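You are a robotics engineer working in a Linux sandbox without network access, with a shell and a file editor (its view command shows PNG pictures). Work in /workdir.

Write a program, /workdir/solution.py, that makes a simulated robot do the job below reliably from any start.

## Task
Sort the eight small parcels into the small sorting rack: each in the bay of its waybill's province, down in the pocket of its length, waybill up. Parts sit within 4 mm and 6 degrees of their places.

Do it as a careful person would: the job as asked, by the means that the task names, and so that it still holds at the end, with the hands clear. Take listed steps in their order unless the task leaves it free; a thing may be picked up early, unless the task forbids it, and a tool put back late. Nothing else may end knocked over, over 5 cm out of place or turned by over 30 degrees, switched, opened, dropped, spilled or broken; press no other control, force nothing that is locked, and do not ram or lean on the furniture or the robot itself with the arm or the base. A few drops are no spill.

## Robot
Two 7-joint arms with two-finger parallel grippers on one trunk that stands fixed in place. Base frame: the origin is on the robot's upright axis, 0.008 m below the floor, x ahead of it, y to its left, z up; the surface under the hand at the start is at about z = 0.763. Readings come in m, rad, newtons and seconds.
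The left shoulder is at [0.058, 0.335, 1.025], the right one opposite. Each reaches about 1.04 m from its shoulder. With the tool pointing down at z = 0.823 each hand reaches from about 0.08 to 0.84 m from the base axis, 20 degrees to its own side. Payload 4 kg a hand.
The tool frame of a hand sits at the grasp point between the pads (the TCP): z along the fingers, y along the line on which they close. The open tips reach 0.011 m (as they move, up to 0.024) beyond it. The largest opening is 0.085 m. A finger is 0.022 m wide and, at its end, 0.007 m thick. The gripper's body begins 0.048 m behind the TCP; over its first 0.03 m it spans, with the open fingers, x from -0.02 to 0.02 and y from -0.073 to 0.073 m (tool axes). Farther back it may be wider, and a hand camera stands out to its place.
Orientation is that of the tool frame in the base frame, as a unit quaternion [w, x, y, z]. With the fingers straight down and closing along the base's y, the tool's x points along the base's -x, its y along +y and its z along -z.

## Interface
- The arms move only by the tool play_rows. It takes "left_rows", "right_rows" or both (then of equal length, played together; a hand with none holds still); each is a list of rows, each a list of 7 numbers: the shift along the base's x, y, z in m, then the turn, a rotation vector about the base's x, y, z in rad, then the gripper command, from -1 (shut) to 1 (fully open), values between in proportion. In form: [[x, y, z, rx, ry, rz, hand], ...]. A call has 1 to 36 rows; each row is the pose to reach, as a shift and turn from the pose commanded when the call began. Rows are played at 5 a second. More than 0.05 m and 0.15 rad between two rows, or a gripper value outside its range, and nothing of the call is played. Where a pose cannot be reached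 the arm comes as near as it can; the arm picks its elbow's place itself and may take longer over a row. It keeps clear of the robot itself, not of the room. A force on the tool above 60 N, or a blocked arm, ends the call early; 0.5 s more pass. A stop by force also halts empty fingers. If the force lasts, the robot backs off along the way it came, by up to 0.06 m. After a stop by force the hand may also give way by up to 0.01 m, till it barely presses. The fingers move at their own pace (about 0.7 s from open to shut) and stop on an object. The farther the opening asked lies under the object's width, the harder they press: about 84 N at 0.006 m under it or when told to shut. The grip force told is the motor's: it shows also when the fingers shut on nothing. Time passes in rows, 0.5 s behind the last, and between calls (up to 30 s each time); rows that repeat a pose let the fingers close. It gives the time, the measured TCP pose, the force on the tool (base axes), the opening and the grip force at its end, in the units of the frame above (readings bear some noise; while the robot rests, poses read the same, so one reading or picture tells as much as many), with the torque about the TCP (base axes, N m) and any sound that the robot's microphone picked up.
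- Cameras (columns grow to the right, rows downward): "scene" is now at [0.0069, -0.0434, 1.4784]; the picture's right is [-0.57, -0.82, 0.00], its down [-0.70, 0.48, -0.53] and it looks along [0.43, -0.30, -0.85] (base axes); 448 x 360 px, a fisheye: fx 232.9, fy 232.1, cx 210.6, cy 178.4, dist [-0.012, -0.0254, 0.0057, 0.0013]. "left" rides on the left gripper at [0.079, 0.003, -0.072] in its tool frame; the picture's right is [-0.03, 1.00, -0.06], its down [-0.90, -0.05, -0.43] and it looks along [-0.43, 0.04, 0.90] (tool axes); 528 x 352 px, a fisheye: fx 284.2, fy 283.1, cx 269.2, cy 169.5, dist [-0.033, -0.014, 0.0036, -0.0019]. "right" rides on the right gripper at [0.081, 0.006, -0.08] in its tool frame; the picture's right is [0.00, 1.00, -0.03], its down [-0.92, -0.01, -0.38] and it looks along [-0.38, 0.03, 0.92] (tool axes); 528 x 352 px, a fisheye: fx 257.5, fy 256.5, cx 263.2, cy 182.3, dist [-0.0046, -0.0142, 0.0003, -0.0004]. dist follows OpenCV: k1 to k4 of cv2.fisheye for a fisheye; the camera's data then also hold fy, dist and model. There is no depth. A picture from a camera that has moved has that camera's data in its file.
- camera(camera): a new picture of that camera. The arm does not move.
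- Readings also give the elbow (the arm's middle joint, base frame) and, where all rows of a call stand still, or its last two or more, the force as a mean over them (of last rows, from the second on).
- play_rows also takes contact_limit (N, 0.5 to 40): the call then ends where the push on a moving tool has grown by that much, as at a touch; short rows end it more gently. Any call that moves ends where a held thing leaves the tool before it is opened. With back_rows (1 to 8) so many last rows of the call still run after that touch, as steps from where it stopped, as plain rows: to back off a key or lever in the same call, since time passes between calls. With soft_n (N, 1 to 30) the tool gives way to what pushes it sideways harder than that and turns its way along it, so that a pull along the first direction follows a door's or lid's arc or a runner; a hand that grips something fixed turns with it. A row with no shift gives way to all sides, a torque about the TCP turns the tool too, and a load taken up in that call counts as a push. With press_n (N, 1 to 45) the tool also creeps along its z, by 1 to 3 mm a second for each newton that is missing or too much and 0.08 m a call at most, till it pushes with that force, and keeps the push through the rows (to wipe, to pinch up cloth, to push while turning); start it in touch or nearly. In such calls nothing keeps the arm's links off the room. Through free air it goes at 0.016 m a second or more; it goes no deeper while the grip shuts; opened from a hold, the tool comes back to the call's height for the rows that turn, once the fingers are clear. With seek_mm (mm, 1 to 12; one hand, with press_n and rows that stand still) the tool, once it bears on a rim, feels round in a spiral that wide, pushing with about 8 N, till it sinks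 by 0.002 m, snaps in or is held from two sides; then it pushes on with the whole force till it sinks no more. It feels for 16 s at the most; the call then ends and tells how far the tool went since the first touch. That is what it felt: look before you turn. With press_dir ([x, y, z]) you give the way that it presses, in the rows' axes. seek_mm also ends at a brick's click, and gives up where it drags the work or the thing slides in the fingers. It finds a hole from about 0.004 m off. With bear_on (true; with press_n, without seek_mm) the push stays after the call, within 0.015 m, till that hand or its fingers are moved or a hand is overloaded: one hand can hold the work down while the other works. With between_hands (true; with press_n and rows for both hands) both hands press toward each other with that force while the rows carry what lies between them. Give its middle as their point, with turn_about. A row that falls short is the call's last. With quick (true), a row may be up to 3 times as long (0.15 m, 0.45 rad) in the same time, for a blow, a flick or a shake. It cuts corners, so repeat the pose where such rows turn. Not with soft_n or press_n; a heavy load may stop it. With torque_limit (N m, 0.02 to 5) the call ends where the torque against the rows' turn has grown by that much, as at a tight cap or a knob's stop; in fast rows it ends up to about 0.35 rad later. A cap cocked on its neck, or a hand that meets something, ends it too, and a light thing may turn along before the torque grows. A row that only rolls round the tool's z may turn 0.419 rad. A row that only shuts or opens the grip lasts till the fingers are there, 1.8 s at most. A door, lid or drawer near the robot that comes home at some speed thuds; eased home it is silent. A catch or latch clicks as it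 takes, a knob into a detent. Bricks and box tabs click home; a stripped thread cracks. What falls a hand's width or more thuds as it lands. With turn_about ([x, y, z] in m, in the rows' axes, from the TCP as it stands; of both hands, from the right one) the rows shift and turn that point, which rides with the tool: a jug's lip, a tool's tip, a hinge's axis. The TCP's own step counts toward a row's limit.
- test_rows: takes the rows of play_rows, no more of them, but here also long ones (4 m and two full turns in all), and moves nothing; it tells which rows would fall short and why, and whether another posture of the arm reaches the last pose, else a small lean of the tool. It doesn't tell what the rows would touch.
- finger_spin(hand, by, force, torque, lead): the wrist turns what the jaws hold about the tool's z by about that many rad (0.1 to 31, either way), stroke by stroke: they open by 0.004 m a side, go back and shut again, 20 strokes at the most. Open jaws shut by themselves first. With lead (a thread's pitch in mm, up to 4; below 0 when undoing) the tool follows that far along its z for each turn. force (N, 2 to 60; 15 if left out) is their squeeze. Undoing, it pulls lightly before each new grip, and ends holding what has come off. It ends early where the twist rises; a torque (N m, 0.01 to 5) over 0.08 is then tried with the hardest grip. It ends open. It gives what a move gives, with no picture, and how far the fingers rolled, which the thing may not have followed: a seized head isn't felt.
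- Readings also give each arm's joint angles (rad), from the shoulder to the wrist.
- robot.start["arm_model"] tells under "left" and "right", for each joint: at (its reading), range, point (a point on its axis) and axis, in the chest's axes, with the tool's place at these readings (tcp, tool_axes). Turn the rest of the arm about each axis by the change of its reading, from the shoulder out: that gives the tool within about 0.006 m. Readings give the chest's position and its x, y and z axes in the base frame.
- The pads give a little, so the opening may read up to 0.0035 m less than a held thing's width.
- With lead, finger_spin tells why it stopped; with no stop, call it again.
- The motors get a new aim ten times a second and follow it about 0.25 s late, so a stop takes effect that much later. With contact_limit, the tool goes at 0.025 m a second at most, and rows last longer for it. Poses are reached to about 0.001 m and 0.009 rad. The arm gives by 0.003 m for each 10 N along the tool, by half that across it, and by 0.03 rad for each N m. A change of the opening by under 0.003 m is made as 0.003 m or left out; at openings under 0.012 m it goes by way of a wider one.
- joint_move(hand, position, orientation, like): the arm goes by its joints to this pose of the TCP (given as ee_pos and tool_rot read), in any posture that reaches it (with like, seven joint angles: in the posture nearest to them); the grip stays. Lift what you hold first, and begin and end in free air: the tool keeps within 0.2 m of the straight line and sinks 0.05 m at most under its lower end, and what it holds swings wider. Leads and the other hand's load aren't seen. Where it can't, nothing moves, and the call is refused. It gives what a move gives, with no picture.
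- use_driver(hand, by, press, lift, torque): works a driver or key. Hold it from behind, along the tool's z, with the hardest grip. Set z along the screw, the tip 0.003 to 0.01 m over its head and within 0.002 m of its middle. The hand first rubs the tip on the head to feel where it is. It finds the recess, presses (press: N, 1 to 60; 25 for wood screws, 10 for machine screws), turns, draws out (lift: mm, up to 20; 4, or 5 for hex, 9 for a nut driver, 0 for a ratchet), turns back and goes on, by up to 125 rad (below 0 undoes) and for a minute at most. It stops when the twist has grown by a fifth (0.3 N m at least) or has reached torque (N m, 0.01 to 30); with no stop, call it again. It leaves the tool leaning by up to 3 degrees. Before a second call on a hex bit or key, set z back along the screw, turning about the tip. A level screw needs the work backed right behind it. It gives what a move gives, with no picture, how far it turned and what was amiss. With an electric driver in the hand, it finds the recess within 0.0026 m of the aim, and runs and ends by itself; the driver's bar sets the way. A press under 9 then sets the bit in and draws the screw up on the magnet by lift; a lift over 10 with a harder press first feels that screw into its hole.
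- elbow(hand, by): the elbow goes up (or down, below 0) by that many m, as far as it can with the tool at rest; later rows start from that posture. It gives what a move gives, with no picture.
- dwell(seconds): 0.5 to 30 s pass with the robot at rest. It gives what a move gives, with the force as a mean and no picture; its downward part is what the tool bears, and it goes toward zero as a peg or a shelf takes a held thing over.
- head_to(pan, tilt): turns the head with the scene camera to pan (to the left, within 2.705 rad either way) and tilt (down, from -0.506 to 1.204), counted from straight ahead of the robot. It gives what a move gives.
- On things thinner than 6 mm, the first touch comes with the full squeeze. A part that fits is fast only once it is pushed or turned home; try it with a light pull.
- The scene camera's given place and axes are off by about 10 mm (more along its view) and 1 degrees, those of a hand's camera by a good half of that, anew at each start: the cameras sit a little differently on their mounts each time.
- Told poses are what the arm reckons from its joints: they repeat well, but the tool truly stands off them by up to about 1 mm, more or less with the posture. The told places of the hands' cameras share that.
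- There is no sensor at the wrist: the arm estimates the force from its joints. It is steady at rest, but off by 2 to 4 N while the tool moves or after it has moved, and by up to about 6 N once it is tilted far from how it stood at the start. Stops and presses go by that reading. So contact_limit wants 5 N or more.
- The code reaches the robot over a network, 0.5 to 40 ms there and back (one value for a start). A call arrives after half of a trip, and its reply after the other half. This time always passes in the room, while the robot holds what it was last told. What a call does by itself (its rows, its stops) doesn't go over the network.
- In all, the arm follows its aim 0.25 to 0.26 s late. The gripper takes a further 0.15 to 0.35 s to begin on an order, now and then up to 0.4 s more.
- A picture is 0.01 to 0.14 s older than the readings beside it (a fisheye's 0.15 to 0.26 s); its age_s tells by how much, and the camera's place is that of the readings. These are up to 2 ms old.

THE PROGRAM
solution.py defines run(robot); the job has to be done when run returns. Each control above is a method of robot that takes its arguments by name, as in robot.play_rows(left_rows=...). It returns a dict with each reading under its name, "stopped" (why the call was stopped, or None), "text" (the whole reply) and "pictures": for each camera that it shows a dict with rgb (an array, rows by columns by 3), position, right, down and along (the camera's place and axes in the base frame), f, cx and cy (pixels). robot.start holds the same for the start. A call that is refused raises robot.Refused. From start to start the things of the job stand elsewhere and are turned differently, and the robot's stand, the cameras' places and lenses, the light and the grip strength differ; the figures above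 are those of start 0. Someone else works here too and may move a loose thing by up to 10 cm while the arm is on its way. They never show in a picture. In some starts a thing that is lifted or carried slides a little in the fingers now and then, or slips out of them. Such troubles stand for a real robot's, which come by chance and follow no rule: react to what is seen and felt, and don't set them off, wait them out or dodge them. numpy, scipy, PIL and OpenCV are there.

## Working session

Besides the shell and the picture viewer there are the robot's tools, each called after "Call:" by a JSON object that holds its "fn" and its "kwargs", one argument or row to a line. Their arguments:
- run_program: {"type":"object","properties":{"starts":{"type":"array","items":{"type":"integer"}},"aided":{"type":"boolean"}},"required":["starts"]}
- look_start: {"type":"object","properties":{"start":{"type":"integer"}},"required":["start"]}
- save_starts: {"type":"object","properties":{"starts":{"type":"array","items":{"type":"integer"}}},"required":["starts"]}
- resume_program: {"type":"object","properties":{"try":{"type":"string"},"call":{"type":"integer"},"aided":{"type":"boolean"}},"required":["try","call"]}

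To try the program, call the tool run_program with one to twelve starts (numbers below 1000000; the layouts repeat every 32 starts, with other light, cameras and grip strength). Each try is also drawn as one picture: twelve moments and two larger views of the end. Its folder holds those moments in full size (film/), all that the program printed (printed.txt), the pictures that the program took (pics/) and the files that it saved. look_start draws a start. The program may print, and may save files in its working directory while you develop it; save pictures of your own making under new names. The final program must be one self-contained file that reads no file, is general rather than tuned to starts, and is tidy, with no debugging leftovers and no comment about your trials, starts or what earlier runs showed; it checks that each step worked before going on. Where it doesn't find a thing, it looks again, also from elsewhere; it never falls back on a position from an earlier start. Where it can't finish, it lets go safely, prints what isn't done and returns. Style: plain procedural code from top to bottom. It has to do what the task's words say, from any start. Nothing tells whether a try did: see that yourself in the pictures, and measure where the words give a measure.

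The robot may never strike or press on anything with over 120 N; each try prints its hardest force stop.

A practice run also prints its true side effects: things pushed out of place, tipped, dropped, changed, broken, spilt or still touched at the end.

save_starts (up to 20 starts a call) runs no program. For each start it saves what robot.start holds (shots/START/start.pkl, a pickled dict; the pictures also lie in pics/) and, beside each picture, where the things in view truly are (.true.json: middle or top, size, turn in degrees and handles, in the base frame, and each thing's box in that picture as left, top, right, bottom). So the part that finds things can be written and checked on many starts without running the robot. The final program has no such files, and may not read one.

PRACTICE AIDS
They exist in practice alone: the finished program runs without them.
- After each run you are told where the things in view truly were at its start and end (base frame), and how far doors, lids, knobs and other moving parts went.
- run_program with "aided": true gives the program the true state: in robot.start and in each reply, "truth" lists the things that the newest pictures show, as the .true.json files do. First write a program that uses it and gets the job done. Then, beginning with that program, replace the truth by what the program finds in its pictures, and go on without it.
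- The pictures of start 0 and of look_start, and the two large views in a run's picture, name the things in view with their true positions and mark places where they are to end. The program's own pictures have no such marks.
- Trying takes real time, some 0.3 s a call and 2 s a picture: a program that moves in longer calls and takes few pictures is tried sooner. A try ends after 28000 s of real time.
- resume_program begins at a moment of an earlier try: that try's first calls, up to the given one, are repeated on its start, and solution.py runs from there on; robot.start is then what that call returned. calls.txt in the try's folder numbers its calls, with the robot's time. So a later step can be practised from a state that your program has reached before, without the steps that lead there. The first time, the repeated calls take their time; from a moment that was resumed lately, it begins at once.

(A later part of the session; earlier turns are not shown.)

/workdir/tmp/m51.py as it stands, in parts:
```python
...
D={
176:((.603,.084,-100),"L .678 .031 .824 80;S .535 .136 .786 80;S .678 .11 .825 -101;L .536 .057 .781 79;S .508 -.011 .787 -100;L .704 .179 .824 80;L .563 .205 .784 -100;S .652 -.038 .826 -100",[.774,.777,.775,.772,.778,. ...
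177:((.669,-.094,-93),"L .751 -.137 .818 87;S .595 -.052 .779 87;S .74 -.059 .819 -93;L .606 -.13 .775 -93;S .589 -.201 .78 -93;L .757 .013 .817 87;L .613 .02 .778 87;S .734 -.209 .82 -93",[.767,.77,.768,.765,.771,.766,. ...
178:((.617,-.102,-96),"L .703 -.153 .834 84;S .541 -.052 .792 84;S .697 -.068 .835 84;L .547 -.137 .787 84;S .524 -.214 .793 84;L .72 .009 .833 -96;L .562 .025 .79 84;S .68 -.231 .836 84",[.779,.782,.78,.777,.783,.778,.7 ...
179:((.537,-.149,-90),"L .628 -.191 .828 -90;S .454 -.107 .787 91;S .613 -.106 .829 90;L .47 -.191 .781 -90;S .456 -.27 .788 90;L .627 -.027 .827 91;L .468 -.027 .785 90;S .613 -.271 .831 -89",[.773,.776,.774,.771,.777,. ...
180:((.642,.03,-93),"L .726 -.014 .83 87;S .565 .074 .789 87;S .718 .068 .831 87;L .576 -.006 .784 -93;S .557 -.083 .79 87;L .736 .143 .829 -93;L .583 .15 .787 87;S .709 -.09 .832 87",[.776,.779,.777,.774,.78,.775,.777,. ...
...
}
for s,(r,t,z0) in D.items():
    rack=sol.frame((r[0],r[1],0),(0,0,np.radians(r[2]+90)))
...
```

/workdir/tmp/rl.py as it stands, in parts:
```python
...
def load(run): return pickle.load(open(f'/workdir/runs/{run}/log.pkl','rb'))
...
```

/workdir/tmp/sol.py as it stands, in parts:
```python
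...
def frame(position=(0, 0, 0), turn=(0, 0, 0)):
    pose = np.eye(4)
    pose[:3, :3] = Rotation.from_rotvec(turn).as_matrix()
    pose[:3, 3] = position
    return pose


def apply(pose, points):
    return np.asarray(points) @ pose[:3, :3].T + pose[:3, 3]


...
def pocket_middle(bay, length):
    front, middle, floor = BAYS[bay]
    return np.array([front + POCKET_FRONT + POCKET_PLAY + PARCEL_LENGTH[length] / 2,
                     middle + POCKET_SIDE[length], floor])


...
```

Call:
{"fn": "run_program", "kwargs": {
  "starts": [188,189,190,191,192,193,194,195,196,197]
}}

```text
start 188: the program ran to its end; ended at 440 s after 261 calls; force stops 0; side effects: none; picture: runs/052_start188/film.png
truly, at the start (base frame, m): long small parcel middle [0.782, 0.348, 0.771], turned -106.0 degrees; short small parcel middle [0.789, 0.273, 0.774], turned -107.0 degrees; short small parcel middle [0.667, -0.322, 0.772], turned -52.0 degrees; long small parcel middle [0.525, -0.311, 0.769], turned -81.0 degrees; short small parcel middle [0.648, 0.374, 0.776], turned 79.0 degrees; long small parcel middle [0.638, 0.272, 0.77], turned -104.0 degrees; long small parcel middle [0.677, -0.425, 0.772], turned -102.0 degrees; short small parcel middle [0.525, -0.402, 0.773], turned -103.0 degrees; grey post tray middle [0.608, -0.374, 0.753], turned -85.0 degrees; small sorting rack middle [0.62, -0.044, 0.786], turned -94.0 degrees
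truly, at the end (base frame, m): long small parcel middle [0.713, -0.097, 0.829], turned -95.0 degrees; short small parcel middle [0.538, 0.006, 0.786], turned -94.0 degrees; short small parcel middle [0.702, -0.007, 0.83], turned -95.0 degrees; long small parcel middle [0.547, -0.083, 0.78], turned -94.0 degrees; short small parcel middle [0.524, -0.165, 0.787], turned 86.0 degrees; long small parcel middle [0.726, 0.076, 0.828], turned -95.0 degrees; long small parcel middle [0.56, 0.088, 0.784], turned -94.0 degrees; short small parcel middle [0.688, -0.176, 0.831], turned -95.0 degrees; grey post tray middle [0.608, -0.374, 0.753], turned -85.0 degrees; green post tray middle [0.707, 0.327, 0.753], turned -92.0 degrees
All eight parcels are in their pockets.

start 189: the program ran to its end; ended at 432 s after 248 calls; force stops 0; side effects: none; picture: runs/052_start189/film.png
truly, at the start (base frame, m): long small parcel middle [0.563, -0.388, 0.776], turned 83.0 degrees; short small parcel middle [0.559, -0.271, 0.778], turned 0.0 degrees; short small parcel middle [0.696, -0.367, 0.777], turned -2.0 degrees; long small parcel middle [0.7, -0.266, 0.774], turned -87.0 degrees; short small parcel middle [0.606, 0.308, 0.779], turned 132.0 degrees; long small parcel middle [0.456, 0.298, 0.775], turned -67.0 degrees; long small parcel middle [0.648, 0.244, 0.777], turned -68.0 degrees; short small parcel middle [0.511, 0.217, 0.777], turned 169.0 degrees; green post tray middle [0.632, -0.319, 0.76], turned -83.0 degrees; small sorting rack middle [0.58, -0.034, 0.788], turned -85.0 degrees; grey post tray middle [0.562, 0.261, 0.76], turned -76.0 degrees
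truly, at the end (base frame, m): long small parcel middle [0.667, -0.065, 0.826], turned 95.0 degrees; short small parcel middle [0.501, -0.001, 0.788], turned -85.0 degrees; short small parcel middle [0.647, 0.01, 0.827], turned 94.0 degrees; long small parcel middle [0.522, -0.078, 0.783], turned -86.0 degrees; short small parcel middle [0.515, -0.151, 0.789], turned 96.0 degrees; long small parcel middle [0.655, 0.083, 0.825], turned -85.0 degrees; long small parcel middle [0.509, 0.073, 0.786], turned -85.0 degrees; short small parcel middle [0.659, -0.14, 0.828], turned -86.0 degrees; grey post tray middle [0.562, 0.261, 0.76], turned -76.0 degrees; green post tray middle [0.632, -0.32, 0.76], turned -83.0 degrees
All eight parcels are in their pockets.

start 190: the program ran to its end; ended at 443 s after 248 calls; force stops 0; side effects: none; picture: runs/052_start190/film.png
truly, at the start (base frame, m): long small parcel middle [0.676, -0.527, 0.784], turned -70.0 degrees; short small parcel middle [0.552, -0.553, 0.787], turned -79.0 degrees; short small parcel middle [0.673, -0.43, 0.785], turned -83.0 degrees; long small parcel middle [0.576, 0.133, 0.782], turned 94.0 degrees; short small parcel middle [0.717, 0.131, 0.788], turned 100.0 degrees; long small parcel middle [0.537, -0.457, 0.783], turned -104.0 degrees; long small parcel middle [0.716, 0.237, 0.785], turned -82.0 degrees; short small parcel middle [0.575, 0.235, 0.786], turned 57.0 degrees; grey post tray middle [0.599, -0.497, 0.766], turned -83.0 degrees; small sorting rack middle [0.616, -0.138, 0.798], turned -93.0 degrees; green post tray middle [0.64, 0.189, 0.766], turned -84.0 degrees
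truly, at the end (base frame, m): long small parcel middle [0.708, -0.187, 0.842], turned -93.0 degrees; short small parcel middle [0.533, -0.09, 0.798], turned -93.0 degrees; short small parcel middle [0.698, -0.099, 0.843], turned -93.0 degrees; long small parcel middle [0.544, -0.178, 0.793], turned 86.0 degrees; short small parcel middle [0.524, -0.26, 0.799], turned 87.0 degrees; long small parcel middle [0.718, -0.017, 0.841], turned -94.0 degrees; long small parcel middle [0.552, -0.008, 0.796], turned -93.0 degrees; short small parcel middle [0.687, -0.27, 0.844], turned 87.0 degrees; grey post tray middle [0.599, -0.497, 0.766], turned -83.0 degrees; green post tray middle [0.64, 0.189, 0.766], turned -84.0 degrees
All eight parcels are in their pockets.

start 191: the program ran to its end; ended at 439 s after 259 calls; force stops 0; side effects: none; picture: runs/052_start191/film.png
truly, at the start (base frame, m): long small parcel middle [0.509, 0.428, 0.786], turned 119.0 degrees; short small parcel middle [0.666, -0.332, 0.789], turned -76.0 degrees; short small parcel middle [0.502, -0.223, 0.787], turned -89.0 degrees; long small parcel middle [0.531, -0.306, 0.783], turned -88.0 degrees; short small parcel middle [0.509, 0.337, 0.79], turned -45.0 degrees; long small parcel middle [0.671, -0.23, 0.784], turned 88.0 degrees; long small parcel middle [0.685, 0.35, 0.787], turned -87.0 degrees; short small parcel middle [0.647, 0.446, 0.788], turned -133.0 degrees; grey post tray middle [0.586, 0.384, 0.767], turned -80.0 degrees; small sorting rack middle [0.576, 0.06, 0.8], turned -81.0 degrees
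truly, at the end (base frame, m): long small parcel middle [0.677, 0.032, 0.844], turned 99.0 degrees; short small parcel middle [0.484, 0.09, 0.8], turned -81.0 degrees; short small parcel middle [0.648, 0.117, 0.845], turned -81.0 degrees; long small parcel middle [0.515, 0.005, 0.795], turned -80.0 degrees; short small parcel middle [0.512, -0.079, 0.801], turned -81.0 degrees; long small parcel middle [0.647, 0.202, 0.843], turned 100.0 degrees; long small parcel middle [0.486, 0.174, 0.798], turned -81.0 degrees; short small parcel middle [0.676, -0.052, 0.846], turned -81.0 degrees; grey post tray middle [0.586, 0.384, 0.767], turned -80.0 degrees; green post tray middle [0.61, -0.272, 0.767], turned -90.0 degrees
All eight parcels are in their pockets.

start 192: the program ran to its end; ended at 432 s after 245 calls; force stops 0; side effects: none; picture: runs/052_start192/film.png
truly, at the start (base frame, m): long small parcel middle [0.619, 0.13, 0.788], turned 93.0 degrees; short small parcel middle [0.578, -0.559, 0.792], turned -131.0 degrees; short small parcel middle [0.761, 0.123, 0.79], turned -140.0 degrees; long small parcel middle [0.604, -0.444, 0.786], turned 99.0 degrees; short small parcel middle [0.755, -0.476, 0.793], turned -169.0 degrees; long small parcel middle [0.731, -0.57, 0.787], turned 101.0 degrees; long small parcel middle [0.761, 0.222, 0.79], turned -102.0 degrees; short small parcel middle [0.618, 0.261, 0.791], turned -87.0 degrees; green post tray middle [0.693, 0.175, 0.77], turned -104.0 degrees; small sorting rack middle [0.662, -0.158, 0.803], turned -92.0 degrees
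truly, at the end (base frame, m): long small parcel middle [0.757, -0.205, 0.847], turned 89.0 degrees; short small parcel middle [0.577, -0.11, 0.803], turned -91.0 degrees; short small parcel middle [0.743, -0.115, 0.848], turned -92.0 degrees; long small parcel middle [0.59, -0.2, 0.797], turned 89.0 degrees; short small parcel middle [0.572, -0.284, 0.804], turned -91.0 degrees; long small parcel middle [0.761, -0.031, 0.846], turned 89.0 degrees; long small parcel middle [0.595, -0.027, 0.8], turned -92.0 degrees; short small parcel middle [0.739, -0.288, 0.849], turned -92.0 degrees; grey post tray middle [0.667, -0.514, 0.77], turned -97.0 degrees
All eight parcels are in their pockets.

start 193: the program ran to its end; ended at 464 s after 276 calls; force stops 0; side effects: none; picture: runs/052_start193/film.png
truly, at the start (base frame, m): long small parcel middle [0.61, -0.223, 0.781], turned -70.0 degrees; short small parcel middle [0.617, -0.314, 0.784], turned 77.0 degrees; short small parcel middle [0.775, -0.192, 0.782], turned -103.0 degrees; long small parcel middle [0.78, -0.315, 0.779], turned 121.0 degrees; short small parcel middle [0.675, 0.378, 0.785], turned 34.0 degrees; long small parcel middle [0.649, 0.482, 0.78], turned 118.0 degrees; long small parcel middle [0.531, 0.376, 0.782], turned -77.0 degrees; short small parcel middle [0.492, 0.49, 0.783], turned -111.0 degrees; green post tray middle [0.587, 0.439, 0.766], turned 92.0 degrees; small sorting rack middle [0.621, 0.049, 0.793], turned -76.0 degrees; grey post tray middle [0.697, -0.268, 0.766], turned 104.0 degrees
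truly, at the end (base frame, m): long small parcel middle [0.712, 0.031, 0.832], turned -77.0 degrees; short small parcel middle [0.538, 0.069, 0.793], turned 104.0 degrees; short small parcel middle [0.68, 0.104, 0.833], turned -76.0 degrees; long small parcel middle [0.57, -0.004, 0.789], turned 104.0 degrees; short small parcel middle [0.575, -0.079, 0.794], turned 104.0 degrees; long small parcel middle [0.676, 0.178, 0.831], turned 104.0 degrees; long small parcel middle [0.534, 0.143, 0.791], turned -76.0 degrees; short small parcel middle [0.715, -0.044, 0.834], turned -76.0 degrees; green post tray middle [0.587, 0.439, 0.766], turned 92.0 degrees; grey post tray middle [0.697, -0.268, 0.766], turned 104.0 degrees
All eight parcels are in their pockets.

start 194: the program ran to its end; ended at 442 s after 264 calls; force stops 0; side effects: none; picture: runs/052_start194/film.png
truly, at the start (base frame, m): long small parcel middle [0.587, 0.345, 0.775], turned 58.0 degrees; short small parcel middle [0.541, 0.266, 0.778], turned -152.0 degrees; short small parcel middle [0.766, -0.377, 0.776], turned 60.0 degrees; long small parcel middle [0.744, -0.29, 0.773], turned -86.0 degrees; short small parcel middle [0.74, 0.318, 0.779], turned -145.0 degrees; long small parcel middle [0.59, -0.402, 0.774], turned -69.0 degrees; long small parcel middle [0.732, 0.215, 0.776], turned -95.0 degrees; short small parcel middle [0.573, -0.311, 0.777], turned -91.0 degrees; grey post tray middle [0.649, 0.288, 0.757], turned -101.0 degrees; small sorting rack middle [0.611, -0.04, 0.788], turned -90.0 degrees
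truly, at the end (base frame, m): long small parcel middle [0.7, -0.084, 0.829], turned 90.0 degrees; short small parcel middle [0.53, 0.002, 0.788], turned -91.0 degrees; short small parcel middle [0.687, 0.002, 0.83], turned 90.0 degrees; long small parcel middle [0.545, -0.081, 0.783], turned -90.0 degrees; short small parcel middle [0.529, -0.16, 0.789], turned -90.0 degrees; long small parcel middle [0.703, 0.081, 0.828], turned -90.0 degrees; long small parcel middle [0.546, 0.08, 0.786], turned -91.0 degrees; short small parcel middle [0.685, -0.161, 0.831], turned -91.0 degrees; grey post tray middle [0.649, 0.288, 0.757], turned -101.0 degrees; green post tray middle [0.67, -0.342, 0.757], turned -84.0 degrees
All eight parcels are in their pockets.

start 195: the program ran to its end; ended at 563 s after 321 calls; force stops 0; side effects: none; picture: runs/052_start195/film.png
truly, at the start (base frame, m): long small parcel middle [0.684, 0.228, 0.779], turned -94.0 degrees; short small parcel middle [0.704, 0.32, 0.783], turned 65.0 degrees; short small parcel middle [0.55, -0.357, 0.781], turned 88.0 degrees; long small parcel middle [0.575, 0.349, 0.777], turned -140.0 degrees; short small parcel middle [0.527, 0.262, 0.784], turned -111.0 degrees; long small parcel middle [0.531, -0.44, 0.778], turned -84.0 degrees; long small parcel middle [0.682, -0.368, 0.781], turned -95.0 degrees; short small parcel middle [0.656, -0.465, 0.782], turned 157.0 degrees; small sorting rack middle [0.634, -0.054, 0.794], turned -111.0 degrees; grey post tray middle [0.633, 0.311, 0.761], turned -99.0 degrees; green post tray middle [0.599, -0.412, 0.761], turned -101.0 degrees
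truly, at the end (base frame, m): long small parcel middle [0.708, -0.13, 0.838], turned -111.0 degrees; short small parcel middle [0.569, 0.019, 0.794], turned 69.0 degrees; short small parcel middle [0.723, -0.041, 0.839], turned 70.0 degrees; long small parcel middle [0.552, -0.07, 0.788], turned -111.0 degrees; short small parcel middle [0.507, -0.143, 0.795], turned -110.0 degrees; long small parcel middle [0.77, 0.033, 0.837], turned -111.0 degrees; long small parcel middle [0.613, 0.092, 0.792], turned -111.0 degrees; short small parcel middle [0.663, -0.202, 0.84], turned 70.0 degrees; green post tray middle [0.599, -0.412, 0.761], turned -101.0 degrees; grey post tray middle [0.633, 0.311, 0.761], turned -99.0 degrees
All eight parcels are in their pockets.

start 196: the program ran to its end; ended at 456 s after 269 calls; force stops 0; side effects: none; picture: runs/052_start196/film.png
truly, at the start (base frame, m): long small parcel middle [0.499, -0.357, 0.769], turned -101.0 degrees; short small parcel middle [0.632, -0.361, 0.772], turned -153.0 degrees; short small parcel middle [0.782, 0.331, 0.77], turned 132.0 degrees; long small parcel middle [0.644, -0.262, 0.768], turned -101.0 degrees; short small parcel middle [0.485, -0.271, 0.773], turned -101.0 degrees; long small parcel middle [0.733, 0.236, 0.769], turned 38.0 degrees; long small parcel middle [0.612, 0.372, 0.77], turned 135.0 degrees; short small parcel middle [0.591, 0.251, 0.771], turned 67.0 degrees; grey post tray middle [0.677, 0.307, 0.754], turned -103.0 degrees; small sorting rack middle [0.628, 0.007, 0.781], turned -110.0 degrees; green post tray middle [0.571, -0.314, 0.754], turned -97.0 degrees
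truly, at the end (base frame, m): long small parcel middle [0.691, -0.058, 0.819], turned -110.0 degrees; short small parcel middle [0.572, 0.068, 0.781], turned -110.0 degrees; short small parcel middle [0.704, 0.019, 0.82], turned 70.0 degrees; long small parcel middle [0.558, -0.008, 0.777], turned -110.0 degrees; short small parcel middle [0.52, -0.07, 0.782], turned -111.0 degrees; long small parcel middle [0.743, 0.081, 0.818], turned 70.0 degrees; long small parcel middle [0.61, 0.13, 0.78], turned 70.0 degrees; short small parcel middle [0.654, -0.12, 0.821], turned 70.0 degrees; green post tray middle [0.571, -0.315, 0.754], turned -97.0 degrees; grey post tray middle [0.677, 0.307, 0.754], turned -103.0 degrees
All eight parcels are in their pockets.

start 197: the program ran to its end; ended at 465 s after 280 calls; force stops 0; side effects: none; picture: runs/052_start197/film.png
truly, at the start (base frame, m): long small parcel middle [0.695, 0.394, 0.784], turned -80.0 degrees; short small parcel middle [0.68, 0.297, 0.787], turned -145.0 degrees; short small parcel middle [0.581, -0.347, 0.785], turned -55.0 degrees; long small parcel middle [0.57, -0.227, 0.783], turned 89.0 degrees; short small parcel middle [0.535, 0.406, 0.788], turned -173.0 degrees; long small parcel middle [0.552, 0.281, 0.784], turned -88.0 degrees; long small parcel middle [0.693, -0.351, 0.785], turned -167.0 degrees; short small parcel middle [0.727, -0.247, 0.786], turned 80.0 degrees; grey post tray middle [0.651, -0.299, 0.769], turned -97.0 degrees; small sorting rack middle [0.618, 0.02, 0.796], turned -98.0 degrees; green post tray middle [0.614, 0.344, 0.769], turned -87.0 degrees
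truly, at the end (base frame, m): long small parcel middle [0.693, -0.03, 0.834], turned -98.0 degrees; short small parcel middle [0.548, 0.068, 0.796], turned -98.0 degrees; short small parcel middle [0.69, 0.048, 0.835], turned -98.0 degrees; long small parcel middle [0.552, -0.009, 0.791], turned 82.0 degrees; short small parcel middle [0.529, -0.079, 0.797], turned 83.0 degrees; long small parcel middle [0.715, 0.118, 0.833], turned -98.0 degrees; long small parcel middle [0.574, 0.137, 0.794], turned -97.0 degrees; short small parcel middle [0.671, -0.099, 0.836], turned 82.0 degrees; green post tray middle [0.614, 0.344, 0.769], turned -87.0 degrees; grey post tray middle [0.651, -0.299, 0.769], turned -97.0 degrees
All eight parcels are in their pockets.
```

Call:
{"fn": "run_program", "kwargs": {
  "starts": [198,199,200,201,202,203,204,205,206,207]
}}

```text
start 198: the program ran to its end; ended at 415 s after 235 calls; force stops 0; side effects: none; picture: runs/053_start198/film.png
truly, at the start (base frame, m): long small parcel middle [0.593, -0.423, 0.789], turned 95.0 degrees; short small parcel middle [0.456, 0.388, 0.792], turned 151.0 degrees; short small parcel middle [0.445, -0.384, 0.79], turned -143.0 degrees; long small parcel middle [0.479, 0.282, 0.787], turned -91.0 degrees; short small parcel middle [0.61, -0.334, 0.793], turned 71.0 degrees; long small parcel middle [0.465, -0.27, 0.788], turned 81.0 degrees; long small parcel middle [0.623, 0.419, 0.79], turned -71.0 degrees; short small parcel middle [0.618, 0.314, 0.791], turned -115.0 degrees; small sorting rack middle [0.556, -0.002, 0.803], turned -81.0 degrees; grey post tray middle [0.539, -0.355, 0.771], turned -100.0 degrees; green post tray middle [0.554, 0.354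, 0.771], turned -76.0 degrees; parcel middle [0.876, 0.033, 0.818], turned -102.0 degrees
truly, at the end (base frame, m): long small parcel middle [0.654, -0.03, 0.845], turned 99.0 degrees; short small parcel middle [0.467, 0.027, 0.803], turned 99.0 degrees; short small parcel middle [0.626, 0.052, 0.846], turned -82.0 degrees; long small parcel middle [0.496, -0.055, 0.797], turned -81.0 degrees; short small parcel middle [0.492, -0.136, 0.804], turned 99.0 degrees; long small parcel middle [0.628, 0.134, 0.844], turned 99.0 degrees; long small parcel middle [0.471, 0.11, 0.8], turned -82.0 degrees; short small parcel middle [0.65, -0.114, 0.847], turned -81.0 degrees; grey post tray middle [0.539, -0.356, 0.771], turned -100.0 degrees; green post tray middle [0.554, 0.354, 0.771], turned -76.0 degrees
All eight parcels are in their pockets.

start 199: the program ran to its end; ended at 438 s after 255 calls; force stops 0; side effects: none; picture: runs/053_start199/film.png
truly, at the start (base frame, m): long small parcel middle [0.747, 0.274, 0.787], turned 141.0 degrees; short small parcel middle [0.7, -0.325, 0.79], turned 107.0 degrees; short small parcel middle [0.532, -0.443, 0.788], turned -49.0 degrees; long small parcel middle [0.519, -0.331, 0.785], turned -95.0 degrees; short small parcel middle [0.597, 0.358, 0.791], turned -78.0 degrees; long small parcel middle [0.704, -0.439, 0.786], turned -110.0 degrees; long small parcel middle [0.557, 0.28, 0.788], turned 101.0 degrees; short small parcel middle [0.708, 0.174, 0.789], turned 67.0 degrees; green post tray middle [0.655, 0.274, 0.77], turned 58.0 degrees; small sorting rack middle [0.615, -0.085, 0.8], turned -94.0 degrees
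truly, at the end (base frame, m): long small parcel middle [0.697, -0.131, 0.839], turned 86.0 degrees; short small parcel middle [0.54, -0.038, 0.8], turned 86.0 degrees; short small parcel middle [0.69, -0.049, 0.84], turned -94.0 degrees; long small parcel middle [0.55, -0.12, 0.795], turned -94.0 degrees; short small parcel middle [0.529, -0.194, 0.801], turned -94.0 degrees; long small parcel middle [0.71, 0.025, 0.838], turned -94.0 degrees; long small parcel middle [0.559, 0.035, 0.798], turned 86.0 degrees; short small parcel middle [0.678, -0.206, 0.841], turned 86.0 degrees; grey post tray middle [0.614, -0.384, 0.77], turned 88.0 degrees; green post tray middle [0.655, 0.274, 0.77], turned 58.0 degrees
All eight parcels are in their pockets.

start 200: the program ran to its end; ended at 476 s after 305 calls; force stops 0; side effects: none; picture: runs/053_start200/film.png
truly, at the start (base frame, m): long small parcel middle [0.479, 0.272, 0.777], turned -99.0 degrees; short small parcel middle [0.71, -0.447, 0.78], turned -140.0 degrees; short small parcel middle [0.492, 0.174, 0.778], turned 45.0 degrees; long small parcel middle [0.662, -0.351, 0.775], turned 96.0 degrees; short small parcel middle [0.614, 0.287, 0.781], turned -37.0 degrees; long small parcel middle [0.573, -0.472, 0.776], turned 113.0 degrees; long small parcel middle [0.629, 0.193, 0.778], turned 89.0 degrees; short small parcel middle [0.534, -0.393, 0.779], turned 147.0 degrees; grey post tray middle [0.548, 0.233, 0.758], turned -86.0 degrees; small sorting rack middle [0.586, -0.087, 0.791], turned -87.0 degrees
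truly, at the end (base frame, m): long small parcel middle [0.684, -0.127, 0.835], turned -87.0 degrees; short small parcel middle [0.498, -0.047, 0.791], turned -87.0 degrees; short small parcel middle [0.664, -0.039, 0.836], turned 94.0 degrees; long small parcel middle [0.519, -0.135, 0.786], turned 94.0 degrees; short small parcel middle [0.507, -0.22, 0.792], turned -87.0 degrees; long small parcel middle [0.675, 0.047, 0.834], turned 93.0 degrees; long small parcel middle [0.509, 0.038, 0.789], turned 93.0 degrees; short small parcel middle [0.674, -0.21, 0.837], turned 93.0 degrees; grey post tray middle [0.548, 0.233, 0.758], turned -86.0 degrees; green post tray middle [0.614, -0.421, 0.758], turned -74.0 degrees
All eight parcels are in their pockets.

start 201: the program ran to its end; ended at 566 s after 330 calls; force stops 0; side effects: none; picture: runs/053_start201/film.png
truly, at the start (base frame, m): long small parcel middle [0.745, -0.477, 0.782], turned 84.0 degrees; short small parcel middle [0.715, -0.376, 0.785], turned -50.0 degrees; short small parcel middle [0.548, 0.307, 0.783], turned -157.0 degrees; long small parcel middle [0.56, 0.21, 0.78], turned -91.0 degrees; short small parcel middle [0.693, 0.224, 0.786], turned -133.0 degrees; long small parcel middle [0.57, -0.385, 0.781], turned -86.0 degrees; long small parcel middle [0.68, 0.331, 0.783], turned 86.0 degrees; short small parcel middle [0.597, -0.474, 0.784], turned 12.0 degrees; small sorting rack middle [0.588, -0.068, 0.796], turned -102.0 degrees; green post tray middle [0.623, 0.272, 0.764], turned -91.0 degrees; grey post tray middle [0.658, -0.423, 0.764], turned -85.0 degrees
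truly, at the end (base frame, m): long small parcel middle [0.672, -0.131, 0.84], turned 78.0 degrees; short small parcel middle [0.514, -0.006, 0.796], turned -102.0 degrees; short small parcel middle [0.676, -0.042, 0.842], turned -102.0 degrees; long small parcel middle [0.51, -0.096, 0.791], turned -102.0 degrees; short small parcel middle [0.477, -0.175, 0.797], turned -101.0 degrees; long small parcel middle [0.708, 0.037, 0.839], turned -102.0 degrees; long small parcel middle [0.547, 0.072, 0.794], turned 78.0 degrees; short small parcel middle [0.64, -0.209, 0.843], turned 78.0 degrees; green post tray middle [0.623, 0.272, 0.764], turned -91.0 degrees; grey post tray middle [0.658, -0.423, 0.764], turned -85.0 degrees
All eight parcels are in their pockets.

start 202: the program ran to its end; ended at 499 s after 273 calls; force stops 0; side effects: none; picture: runs/053_start202/film.png
truly, at the start (base frame, m): long small parcel middle [0.622, -0.433, 0.769], turned 88.0 degrees; short small parcel middle [0.745, -0.462, 0.772], turned -134.0 degrees; short small parcel middle [0.613, -0.515, 0.77], turned 122.0 degrees; long small parcel middle [0.577, 0.134, 0.767], turned -107.0 degrees; short small parcel middle [0.719, 0.11, 0.773], turned 78.0 degrees; long small parcel middle [0.759, 0.213, 0.768], turned -86.0 degrees; long small parcel middle [0.749, -0.561, 0.77], turned 69.0 degrees; short small parcel middle [0.589, 0.233, 0.771], turned 139.0 degrees; grey post tray middle [0.679, -0.487, 0.753], turned 82.0 degrees; small sorting rack middle [0.627, -0.161, 0.781], turned -116.0 degrees
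truly, at the end (base frame, m): long small parcel middle [0.687, -0.235, 0.821], turned 65.0 degrees; short small parcel middle [0.574, -0.092, 0.781], turned -116.0 degrees; short small parcel middle [0.709, -0.157, 0.822], turned 64.0 degrees; long small parcel middle [0.552, -0.17, 0.777], turned -116.0 degrees; short small parcel middle [0.507, -0.232, 0.782], turned 65.0 degrees; long small parcel middle [0.755, -0.094, 0.82], turned -115.0 degrees; long small parcel middle [0.62, -0.03, 0.78], turned 65.0 degrees; short small parcel middle [0.642, -0.297, 0.823], turned 64.0 degrees; grey post tray middle [0.679, -0.487, 0.753], turned 82.0 degrees
All eight parcels are in their pockets.

start 203: the program ran to its end; ended at 423 s after 251 calls; force stops 0; side effects: none; picture: runs/053_start203/film.png
truly, at the start (base frame, m): long small parcel middle [0.671, 0.312, 0.783], turned -106.0 degrees; short small parcel middle [0.513, 0.286, 0.786], turned -19.0 degrees; short small parcel middle [0.599, -0.223, 0.784], turned -79.0 degrees; long small parcel middle [0.689, -0.268, 0.781], turned 171.0 degrees; short small parcel middle [0.644, 0.419, 0.787], turned -20.0 degrees; long small parcel middle [0.52, 0.38, 0.782], turned -106.0 degrees; long small parcel middle [0.58, -0.34, 0.784], turned -35.0 degrees; short small parcel middle [0.677, -0.378, 0.785], turned 76.0 degrees; grey post tray middle [0.584, 0.347, 0.766], turned -81.0 degrees; small sorting rack middle [0.546, 0.019, 0.795], turned -91.0 degrees; green post tray middle [0.641, -0.302, 0.766], turned -100.0 degrees
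truly, at the end (base frame, m): long small parcel middle [0.635, -0.022, 0.836], turned -91.0 degrees; short small parcel middle [0.467, 0.06, 0.795], turned -91.0 degrees; short small parcel middle [0.62, 0.058, 0.837], turned -91.0 degrees; long small parcel middle [0.481, -0.021, 0.79], turned 89.0 degrees; short small parcel middle [0.466, -0.098, 0.796], turned -90.0 degrees; long small parcel middle [0.636, 0.137, 0.835], turned -91.0 degrees; long small parcel middle [0.483, 0.138, 0.793], turned -90.0 degrees; short small parcel middle [0.618, -0.099, 0.838], turned 89.0 degrees; grey post tray middle [0.585, 0.347, 0.766], turned -81.0 degrees; green post tray middle [0.641, -0.302, 0.766], turned -100.0 degrees
All eight parcels are in their pockets.

start 204: the program ran to its end; ended at 421 s after 236 calls; force stops 0; side effects: none; picture: runs/053_start204/film.png
truly, at the start (base frame, m): long small parcel middle [0.745, -0.323, 0.769], turned 65.0 degrees; short small parcel middle [0.736, -0.197, 0.772], turned -97.0 degrees; short small parcel middle [0.588, -0.337, 0.77], turned 55.0 degrees; long small parcel middle [0.644, 0.464, 0.767], turned 64.0 degrees; short small parcel middle [0.634, 0.361, 0.773], turned 108.0 degrees; long small parcel middle [0.586, -0.246, 0.768], turned 102.0 degrees; long small parcel middle [0.508, 0.353, 0.77], turned -174.0 degrees; short small parcel middle [0.518, 0.461, 0.771], turned 81.0 degrees; green post tray middle [0.582, 0.401, 0.753], turned 88.0 degrees; small sorting rack middle [0.586, 0.054, 0.781], turned -80.0 degrees; grey post tray middle [0.674, -0.275, 0.753], turned 100.0 degrees
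truly, at the end (base frame, m): long small parcel middle [0.677, 0.03, 0.82], turned 100.0 degrees; short small parcel middle [0.504, 0.079, 0.781], turned -80.0 degrees; short small parcel middle [0.647, 0.105, 0.821], turned 100.0 degrees; long small parcel middle [0.532, 0.005, 0.776], turned 99.0 degrees; short small parcel middle [0.53, -0.07, 0.782], turned 100.0 degrees; long small parcel middle [0.65, 0.18, 0.819], turned 100.0 degrees; long small parcel middle [0.505, 0.155, 0.779], turned -80.0 degrees; short small parcel middle [0.673, -0.046, 0.822], turned 100.0 degrees; green post tray middle [0.582, 0.401, 0.753], turned 88.0 degrees; grey post tray middle [0.674, -0.275, 0.753], turned 100.0 degrees
All eight parcels are in their pockets.

start 205: the program ran to its end; ended at 389 s after 219 calls; force stops 0; side effects: none; picture: runs/053_start205/film.png
truly, at the start (base frame, m): long small parcel middle [0.543, -0.377, 0.773], turned 81.0 degrees; short small parcel middle [0.67, -0.378, 0.776], turned -111.0 degrees; short small parcel middle [0.771, 0.387, 0.774], turned 86.0 degrees; long small parcel middle [0.786, 0.302, 0.771], turned 92.0 degrees; short small parcel middle [0.523, -0.282, 0.777], turned 76.0 degrees; long small parcel middle [0.636, 0.368, 0.772], turned 83.0 degrees; long small parcel middle [0.665, -0.286, 0.774], turned 92.0 degrees; short small parcel middle [0.647, 0.275, 0.775], turned -94.0 degrees; green post tray middle [0.608, -0.339, 0.755], turned -89.0 degrees
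truly, at the end (base frame, m): long small parcel middle [0.722, -0.041, 0.831], turned 87.0 degrees; short small parcel middle [0.545, 0.059, 0.787], turned -93.0 degrees; short small parcel middle [0.713, 0.049, 0.832], turned 86.0 degrees; long small parcel middle [0.555, -0.031, 0.782], turned 86.0 degrees; short small parcel middle [0.536, -0.115, 0.788], turned 87.0 degrees; long small parcel middle [0.731, 0.132, 0.83], turned 87.0 degrees; long small parcel middle [0.567, 0.142, 0.785], turned 87.0 degrees; short small parcel middle [0.702, -0.124, 0.834], turned -93.0 degrees; green post tray middle [0.608, -0.339, 0.755], turned -89.0 degrees; grey post tray middle [0.699, 0.334, 0.755], turned -83.0 degrees
All eight parcels are in their pockets.

start 206: the program ran to its end; ended at 427 s after 258 calls; force stops 0; side effects: none; picture: runs/053_start206/film.png
truly, at the start (base frame, m): long small parcel middle [0.514, 0.228, 0.778], turned -78.0 degrees; short small parcel middle [0.481, -0.438, 0.781], turned 65.0 degrees; short small parcel middle [0.491, 0.332, 0.779], turned 1.0 degrees; long small parcel middle [0.642, -0.462, 0.776], turned -88.0 degrees; short small parcel middle [0.638, 0.257, 0.782], turned 138.0 degrees; long small parcel middle [0.476, -0.348, 0.777], turned 78.0 degrees; long small parcel middle [0.653, 0.36, 0.779], turned -85.0 degrees; short small parcel middle [0.636, -0.346, 0.78], turned 81.0 degrees; small sorting rack middle [0.565, -0.063, 0.791], turned -88.0 degrees; green post tray middle [0.572, 0.293, 0.76], turned -85.0 degrees
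truly, at the end (base frame, m): long small parcel middle [0.662, -0.105, 0.835], turned -88.0 degrees; short small parcel middle [0.48, -0.021, 0.791], turned 92.0 degrees; short small parcel middle [0.641, -0.017, 0.836], turned -89.0 degrees; long small parcel middle [0.498, -0.108, 0.786], turned -89.0 degrees; short small parcel middle [0.483, -0.191, 0.793], turned 91.0 degrees; long small parcel middle [0.655, 0.066, 0.834], turned 91.0 degrees; long small parcel middle [0.493, 0.06, 0.789], turned -88.0 degrees; short small parcel middle [0.647, -0.186, 0.837], turned 91.0 degrees; grey post tray middle [0.566, -0.403, 0.76], turned -88.0 degrees; green post tray middle [0.572, 0.293, 0.76], turned -85.0 degrees
All eight parcels are in their pockets.

start 207: the program ran to its end; ended at 485 s after 265 calls; force stops 0; side effects: none; picture: runs/053_start207/film.png
truly, at the start (base frame, m): long small parcel middle [0.538, -0.345, 0.784], turned -113.0 degrees; short small parcel middle [0.527, -0.416, 0.787], turned 66.0 degrees; short small parcel middle [0.72, -0.395, 0.785], turned -28.0 degrees; long small parcel middle [0.687, -0.482, 0.782], turned 71.0 degrees; short small parcel middle [0.568, 0.387, 0.788], turned 131.0 degrees; long small parcel middle [0.605, 0.305, 0.783], turned -76.0 degrees; long small parcel middle [0.722, 0.415, 0.785], turned 119.0 degrees; short small parcel middle [0.742, 0.319, 0.786], turned 99.0 degrees; grey post tray middle [0.613, -0.414, 0.766], turned -109.0 degrees; small sorting rack middle [0.625, -0.078, 0.798], turned -102.0 degrees; green post tray middle [0.669, 0.35, 0.766], turned -80.0 degrees
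truly, at the end (base frame, m): long small parcel middle [0.71, -0.141, 0.842], turned -102.0 degrees; short small parcel middle [0.551, -0.017, 0.798], turned 78.0 degrees; short small parcel middle [0.711, -0.051, 0.843], turned -102.0 degrees; long small parcel middle [0.549, -0.107, 0.793], turned 78.0 degrees; short small parcel middle [0.515, -0.185, 0.799], turned 78.0 degrees; long small parcel middle [0.744, 0.027, 0.841], turned -102.0 degrees; long small parcel middle [0.582, 0.06, 0.796], turned 79.0 degrees; short small parcel middle [0.677, -0.219, 0.844], turned 78.0 degrees; grey post tray middle [0.613, -0.414, 0.766], turned -109.0 degrees; green post tray middle [0.67, 0.35, 0.766], turned -80.0 degrees
All eight parcels are in their pockets.
```

```bash
cd /workdir/tmp && python3 - <<'E'
src=open('m51.py').read()
new='''D={
188:((.62,-.044,-94),"L .713 -.097 .829 -95;S .538 .006 .786 -94;S .702 -.007 .83 -95;L .547 -.083 .78 -94;S .524 -.165 .787 86;L .726 .076 .828 -95;L .56 .088 .784 -94;S .688 -.176 .831 -95",[.771,.774,.772,.769,.776,.77,.772,.773]),
189:((.58,-.034,-85),"L .667 -.065 .826 95;S .501 -.001 .788 -85;S .647 .01 .827 94;L .522 -.078 .783 -86;S .515 -.151 .789 96;L .655 .083 .825 -85;L .509 .073 .786 -85;S .659 -.14 .828 -86",[.776,.778,.777,.774,.779,.775,.777,.777]),
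190:((.616,-.138,-93),"L .708 -.187 .842 -93;S .533 -.09 .798 -93;S .698 -.099 .843 -93;L .544 -.178 .793 86;S .524 -.26 .799 87;L .718 -.017 .841 -94;L .552 -.008 .796 -93;S .687 -.27 .844 87",[.784,.787,.785,.782,.788,.783,.785,.786]),
191:((.576,.06,-81),"L .677 .032 .844 99;S .484 .09 .8 -81;S .648 .117 .845 -81;L .515 .005 .795 -80;S .512 -.079 .801 -81;L .647 .202 .843 100;L .486 .174 .798 -81;S .676 -.052 .846 -81",[.786,.789,.787,.783,.79,.784,.787,.788]),
192:((.662,-.158,-92),"L .757 -.205 .847 89;S .577 -.11 .803 -91;S .743 -.115 .848 -92;L .59 -.2 .797 89;S .572 -.284 .804 -91;L .761 -.031 .846 89;L .595 -.027 .8 -92;S .739 -.288 .849 -92",[.788,.792,.79,.786,.793,.787,.79,.791]),
193:((.621,.049,-76),"L .712 .031 .832 -77;S .538 .069 .793 104;S .68 .104 .833 -76;L .57 -.004 .789 104;S .575 -.079 .794 104;L .676 .178 .831 104;L .534 .143 .791 -76;S .715 -.044 .834 -76",[.781,.784,.782,.779,.785,.78,.782,.783]),
194:((.611,-.04,-90),"L .7 -.084 .829 90;S .53 .002 .788 -91;S .687 .002 .83 90;L .545 -.081 .783 -90;S .529 -.16 .789 -90;L .703 .081 .828 -90;L .546 .08 .786 -91;S .685 -.161 .831 -91",[.775,.778,.776,.773,.779,.774,.776,.777]),
195:((.634,-.054,-111),"L .708 -.13 .838 -111;S .569 .019 .794 69;S .723 -.041 .839 70;L .552 -.07 .788 -111;S .507 -.143 .795 -110;L .77 .033 .837 -111;L .613 .092 .792 -111;S .663 -.202 .84 70",[.779,.783,.781,.777,.784,.778,.781,.782]),
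196:((.628,.007,-110),"L .691 -.058 .819 -110;S .572 .068 .781 -110;S .704 .019 .82 70;L .558 -.008 .777 -110;S .52 -.07 .782 -111;L .743 .081 .818 70;L .61 .13 .78 70;S .654 -.12 .821 70",[.769,.772,.77,.768,.773,.769,.77,.771]),
197:((.618,.02,-98),"L .693 -.03 .834 -98;S .548 .068 .796 -98;S .69 .048 .835 -98;L .552 -.009 .791 82;S .529 -.079 .797 83;L .715 .118 .833 -98;L .574 .137 .794 -97;S .671 -.099 .836 82",[.784,.787,.785,.783,.788,.784,.785,.786]),
198:((.556,-.002,-81),"L .654 -.03 .845 99;S .467 .027 .803 99;S .626 .052 .846 -82;L .496 -.055 .797 -81;S .492 -.136 .804 99;L .628 .134 .844 99;L .471 .11 .8 -82;S .65 -.114 .847 -81",[.789,.792,.79,.787,.793,.788,.79,.791]),
199:((.615,-.085,-94),"L .697 -.131 .839 86;S .54 -.038 .8 86;S .69 -.049 .84 -94;L .55 -.12 .795 -94;S .529 -.194 .801 -94;L .71 .025 .838 -94;L .559 .035 .798 86;S .678 -.206 .841 86",[.787,.79,.788,.785,.791,.786,.788,.789]),
200:((.586,-.087,-87),"L .684 -.127 .835 -87;S .498 -.047 .791 -87;S .664 -.039 .836 94;L .519 -.135 .786 94;S .507 -.22 .792 -87;L .675 .047 .834 93;L .509 .038 .789 93;S .674 -.21 .837 93",[.777,.78,.778,.775,.781,.776,.778,.779]),
201:((.588,-.068,-102),"L .672 -.131 .84 78;S .514 -.006 .796 -102;S .676 -.042 .842 -102;L .51 -.096 .791 -102;S .477 -.175 .797 -101;L .708 .037 .839 -102;L .547 .072 .794 78;S .64 -.209 .843 78",[.782,.785,.783,.78,.786,.781,.783,.784]),
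202:((.627,-.161,-116),"L .687 -.235 .821 65;S .574 -.092 .781 -116;S .709 -.157 .822 64;L .552 -.17 .777 -116;S .507 -.232 .782 65;L .755 -.094 .82 -115;L .62 -.03 .78 65;S .642 -.297 .823 64",[.769,.772,.77,.767,.773,.768,.77,.771]),
203:((.546,.019,-91),"L .635 -.022 .836 -91;S .467 .06 .795 -91;S .62 .058 .837 -91;L .481 -.021 .79 89;S .466 -.098 .796 -90;L .636 .137 .835 -91;L .483 .138 .793 -90;S .618 -.099 .838 89",[.783,.786,.784,.781,.787,.782,.784,.785]),
204:((.586,.054,-80),"L .677 .03 .82 100;S .504 .079 .781 -80;S .647 .105 .821 100;L .532 .005 .776 99;S .53 -.07 .782 100;L .65 .18 .819 100;L .505 .155 .779 -80;S .673 -.046 .822 100",[.769,.772,.77,.767,.773,.768,.77,.771]),
205:(None,"L .722 -.041 .831 87;S .545 .059 .787 -93;S .713 .049 .832 86;L .555 -.031 .782 86;S .536 -.115 .788 87;L .731 .132 .83 87;L .567 .142 .785 87;S .702 -.124 .834 -93",[.773,.776,.774,.771,.777,.772,.774,.775]),
206:((.565,-.063,-88),"L .662 -.105 .835 -88;S .48 -.021 .791 92;S .641 -.017 .836 -89;L .498 -.108 .786 -89;S .483 -.191 .793 91;L .655 .066 .834 91;L .493 .06 .789 -88;S .647 -.186 .837 91",[.778,.781,.779,.776,.782,.777,.779,.78]),
207:((.625,-.078,-102),"L .71 -.141 .842 -102;S .551 -.017 .798 78;S .711 -.051 .843 -102;L .549 -.107 .793 78;S .515 -.185 .799 78;L .744 .027 .841 -102;L .582 .06 .796 79;S .677 -.219 .844 78",[.784,.787,.785,.782,.788,.783,.785,.786]),
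}
# the rack's true pose wasn't told for 205: fit it to the parcels (checks their pattern and heights only)
from scipy.optimize import least_squares
_P=[p.split() for p in D[205][1].split(';')]; _X=np.array([[float(v) for v in p[1:3]] for p in _P])
_M=np.array([sol.pocket_middle(k,'long' if p[0]=='L' else 'short') for k,p in zip([3,0,2,1,1,2,0,3],_P)])
_r=least_squares(lambda q:(sol.apply(sol.frame((q[0],q[1],0),(0,0,np.radians(q[2]+90))),q[3]*_M)[:,:2]-_X).ravel(),[.6,0,-93,1]).x
D[205]=(tuple(_r[:3]),)+D[205][1:]
'''
exec(src[:src.index('D={')]+new+src[src.index('for s,(r,t,z0)'):])
E
cd /workdir; for s in 051_start184 052_start195 053_start201 053_start202 053_start207; do echo $s; python3 - $s <<'E'
import sys,glob,json
fs=sorted(glob.glob(f'/workdir/runs/{sys.argv[1]}/pics/*.json'))
out=[]
for f in fs[18:]:
    d=json.load(open(f)); p=d.get('position') or d.get('camera',{}).get('position')
    if p and p[2]>1.02: out.append(f.split('/')[-1][:-5]+'(%.2f,%.2f,%.2f)'%tuple(p))
print(len(fs),' '.join(out)[:900])
E
done
```

```text
188 [3, 0, 2, 1, 1, 2, 0, 3] scale 1.068 max xy 3.5 mm, dz 0.3..1.3 mm, turn 1 deg
189 [3, 0, 2, 1, 1, 2, 0, 3] scale 0.938 max xy 1.7 mm, dz -0.6..0.6 mm, turn 1 deg
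190 [3, 0, 2, 1, 1, 2, 0, 3] scale 1.063 max xy 2.7 mm, dz 0.4..0.6 mm, turn 1 deg
191 [3, 0, 2, 1, 1, 2, 0, 3] scale 1.066 max xy 4.5 mm, dz 0.3..1.4 mm, turn 1 deg
192 [3, 0, 2, 1, 1, 2, 0, 3] scale 1.078 max xy 3.5 mm, dz -0.8..0.8 mm, turn 1 deg
193 [3, 0, 2, 1, 1, 2, 0, 3] scale 0.943 max xy 2.4 mm, dz -0.4..0.6 mm, turn 1 deg
194 [3, 0, 2, 1, 1, 2, 0, 3] scale 1.010 max xy 3.3 mm, dz -0.6..-0.1 mm, turn 1 deg
195 [3, 0, 2, 1, 1, 2, 0, 3] scale 1.078 max xy 2.8 mm, dz -0.2..0.8 mm, turn 1 deg
196 [3, 0, 2, 1, 1, 2, 0, 3] scale 0.918 max xy 2.3 mm, dz -0.6..0.8 mm, turn 1 deg
197 [3, 0, 2, 1, 1, 2, 0, 3] scale 0.923 max xy 2.5 mm, dz -1.2..0.1 mm, turn 1 deg
198 [3, 0, 2, 1, 1, 2, 0, 3] scale 1.034 max xy 3.4 mm, dz -0.3..0.7 mm, turn 1 deg
199 [3, 0, 2, 1, 1, 2, 0, 3] scale 0.969 max xy 2.6 mm, dz -0.3..0.3 mm, turn 0 deg
200 [3, 0, 2, 1, 1, 2, 0, 3] scale 1.075 max xy 1.6 mm, dz -0.1..0.2 mm, turn 1 deg
201 [3, 0, 2, 1, 1, 2, 0, 3] scale 1.070 max xy 1.5 mm, dz 0.2..1.2 mm, turn 1 deg
202 [3, 0, 2, 1, 1, 2, 0, 3] scale 0.968 max xy 2.1 mm, dz -0.7..0.3 mm, turn 1 deg
203 [3, 0, 2, 1, 1, 2, 0, 3] scale 0.988 max xy 2.3 mm, dz -0.9..-0.4 mm, turn 1 deg
204 [3, 0, 2, 1, 1, 2, 0, 3] scale 0.946 max xy 3.1 mm, dz -0.5..-0.1 mm, turn 1 deg
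205 [3, 0, 2, 1, 1, 2, 0, 3] scale 1.078 max xy 1.7 mm, dz -0.2..0.8 mm, turn 1 deg
206 [3, 0, 2, 1, 1, 2, 0, 3] scale 1.053 max xy 2.6 mm, dz -0.5..0.5 mm, turn 1 deg
207 [3, 0, 2, 1, 1, 2, 0, 3] scale 1.065 max xy 2.2 mm, dz 0.4..0.5 mm, turn 1 deg
051_start184
110 239_left(0.61,0.32,1.13) 268_left(0.55,-0.07,1.16) 270_left(0.53,0.26,1.13) 274_right(0.62,-0.43,1.13) 276_right(0.56,-0.11,1.13) 280_left(0.57,0.39,1.02) 283_right(0.69,-0.26,1.02) 318_right(0.56,-0.11,1.16)
052_start195
114 273_left(0.63,-0.06,1.17) 276_left(0.78,0.28,1.13) 279_right(0.50,-0.38,1.13) 281_right(0.61,-0.03,1.13) 359_left(0.63,-0.06,1.17) 362_right(0.49,-0.12,1.13)
053_start201
137 117_right(0.56,-0.49,1.13) 165_right(0.54,-0.48,1.13) 368_left(0.58,-0.07,1.17) 371_right(0.44,-0.19,1.13)
053_start202
107 236_left(0.60,-0.15,1.16) 238_left(0.76,0.14,1.12) 241_right(0.47,-0.46,1.12) 244_right(0.59,-0.15,1.12) 310_right(0.59,-0.15,1.15) 312_right(0.47,-0.22,1.12)
053_start207
104 201_left(0.71,-0.22,1.02) 257_right(0.58,-0.09,1.17) 260_left(0.71,0.25,1.13) 263_right(0.53,-0.45,1.13) 266_right(0.58,-0.09,1.13) 304_left(0.61,-0.10,1.17)
```

```bash
cd /workdir && cmp solution.py runs/053_start207/solution.py && echo "same file" && python3 - <<'E'
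import ast,re,collections
s=open('solution.py').read(); t=ast.parse(s)
names=collections.Counter(n.id for n in ast.walk(t) if isinstance(n,ast.Name) and isinstance(n.ctx,ast.Load))
top=[n.name for n in t.body if isinstance(n,ast.FunctionDef)]+[x.id for n in t.body if isinstance(n,ast.Assign) for tt in n.targets for x in ast.walk(tt) if isinstance(x,ast.Name)]+[(a.asname or a.name) for n in t.body if isinstance(n,(ast.Import,ast.ImportFrom)) for a in n.names]
print('unused',[n for n in top if not names[n]])
print('max line',max(map(len,s.splitlines())))
E
grep -n -E "open\(|pickle|truth|imwrite|print\(|sleep" solution.py | cut -c1-160; grep -n "#" solution.py | grep -v -- "-----" | cut -c1-170; cat tmp/sv.py
```

```text
same file
unused ['run']
max line 120
1319:            print("Stopped:", trouble)
1321:    print("Not sorted: " + ", ".join(left) if left else "All eight parcels are in their pockets.")
29:ROWS = ((-ROW_DEPTH, 0.016), (0.0, 0.060))  # front edge and floor height of each step
44:ARM_REACH = (0.26, 0.728)  # from the shoulder to the wrist, folded and stretched
45:WRIST_LENGTH = 0.31  # from the wrist to the TCP
46:ARM_DOUBT = (0.0005, 0.001)  # how far a hand may be shifted and turned from its reading
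49:LIGHT_SQUEEZES, FIRM_SQUEEZE = np.arange(0.0013, 0.004, 0.00025), 0.0038  # how far the fingers go under the width
50:STIFF_CARTON = 0.25  # the share of a squeeze by which a stiff carton gives at the most
55:# The hand's yaw and tilt, and the camera's distance, for a look from above and from four sides.
60:# The waybills' print: one 70 x 42 picture for each province, 1 mm a pixel, ink from 0 to 7.
533:    # A waybill looks much the same when it leans to the opposite side of the line of sight.
1215:            # Caught on a rim, the parcel tips toward the side on which there is room.
1253:    # The lean that the camera sees in the waybill while it lies at rest is taken out of what it sees in the fingers.
from rl import *
ims=[]
for a in sys.argv[3:]:
    r,ns,last=(a.split(':')+[None])[:3];L=load(r)
    for n in map(int,ns.split(',')):
        n+=L[n]['name']!='camera'
        ims.append(draw(L[n],L[int(last)]['job'] if last else None,rack=False))
mont(ims,'a.png',int(sys.argv[1]),float(sys.argv[2])/2)
```

Call:
{"fn": "save_starts", "kwargs": {
  "starts": [191]
}}

```text
shots/191: start.pkl, pics/000_scene.true.json, pics/000_right.true.json, pics/000_left.true.json
```

```bash
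cd /workdir && python3 - <<'E'
import glob, json, numpy as np, cv2
for f in glob.glob('shots/191/pics/*.true.json'):
    d=json.load(open(f)); d=d if isinstance(d,list) else d.get('things',d)
    for t in d:
        if 'rack' in json.dumps(t): print(f.split('/')[-1],json.dumps(t)[:500])
fs=[f for f in sorted(glob.glob('runs/053_start201/pics/*.png')) if 95<=int(f.split('/')[-1][:3])<=176]
print(len(fs))
tiles=[]
for f in fs[:35]:
    im=cv2.resize(cv2.imread(f),(264,176),interpolation=cv2.INTER_AREA)
    im=np.clip(im*(235/np.percentile(im,99.5)),0,255).astype(np.uint8)
    cv2.putText(im,f.split('/')[-1][:-4],(3,14),0,0.5,(0,0,255),1); tiles.append(im)
while len(tiles)%6: tiles.append(tiles[0]*0)
cv2.imwrite('tmp/a.png',np.vstack([np.hstack(tiles[i:i+6]) for i in range(0,len(tiles),6)]))
E
```

```text
000_scene.true.json {"name": "small sorting rack", "centre": [0.576, 0.06, 0.8], "size": [0.342, 0.331, 0.079], "yaw": -81.0, "tilt": 0, "foot_top_z": [0.76, 0.839], "box": [137, 202, 242, 288]}
000_right.true.json {"name": "small sorting rack", "centre": [0.576, 0.06, 0.8], "size": [0.342, 0.331, 0.079], "yaw": -81.0, "tilt": 0, "foot_top_z": [0.76, 0.839], "box": [198, 111, 421, 299]}
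000_left.true.json {"name": "small sorting rack", "centre": [0.576, 0.06, 0.8], "size": [0.342, 0.331, 0.079], "yaw": -81.0, "tilt": 0, "foot_top_z": [0.76, 0.839], "box": [-8, -14, 204, 252]}
26
```

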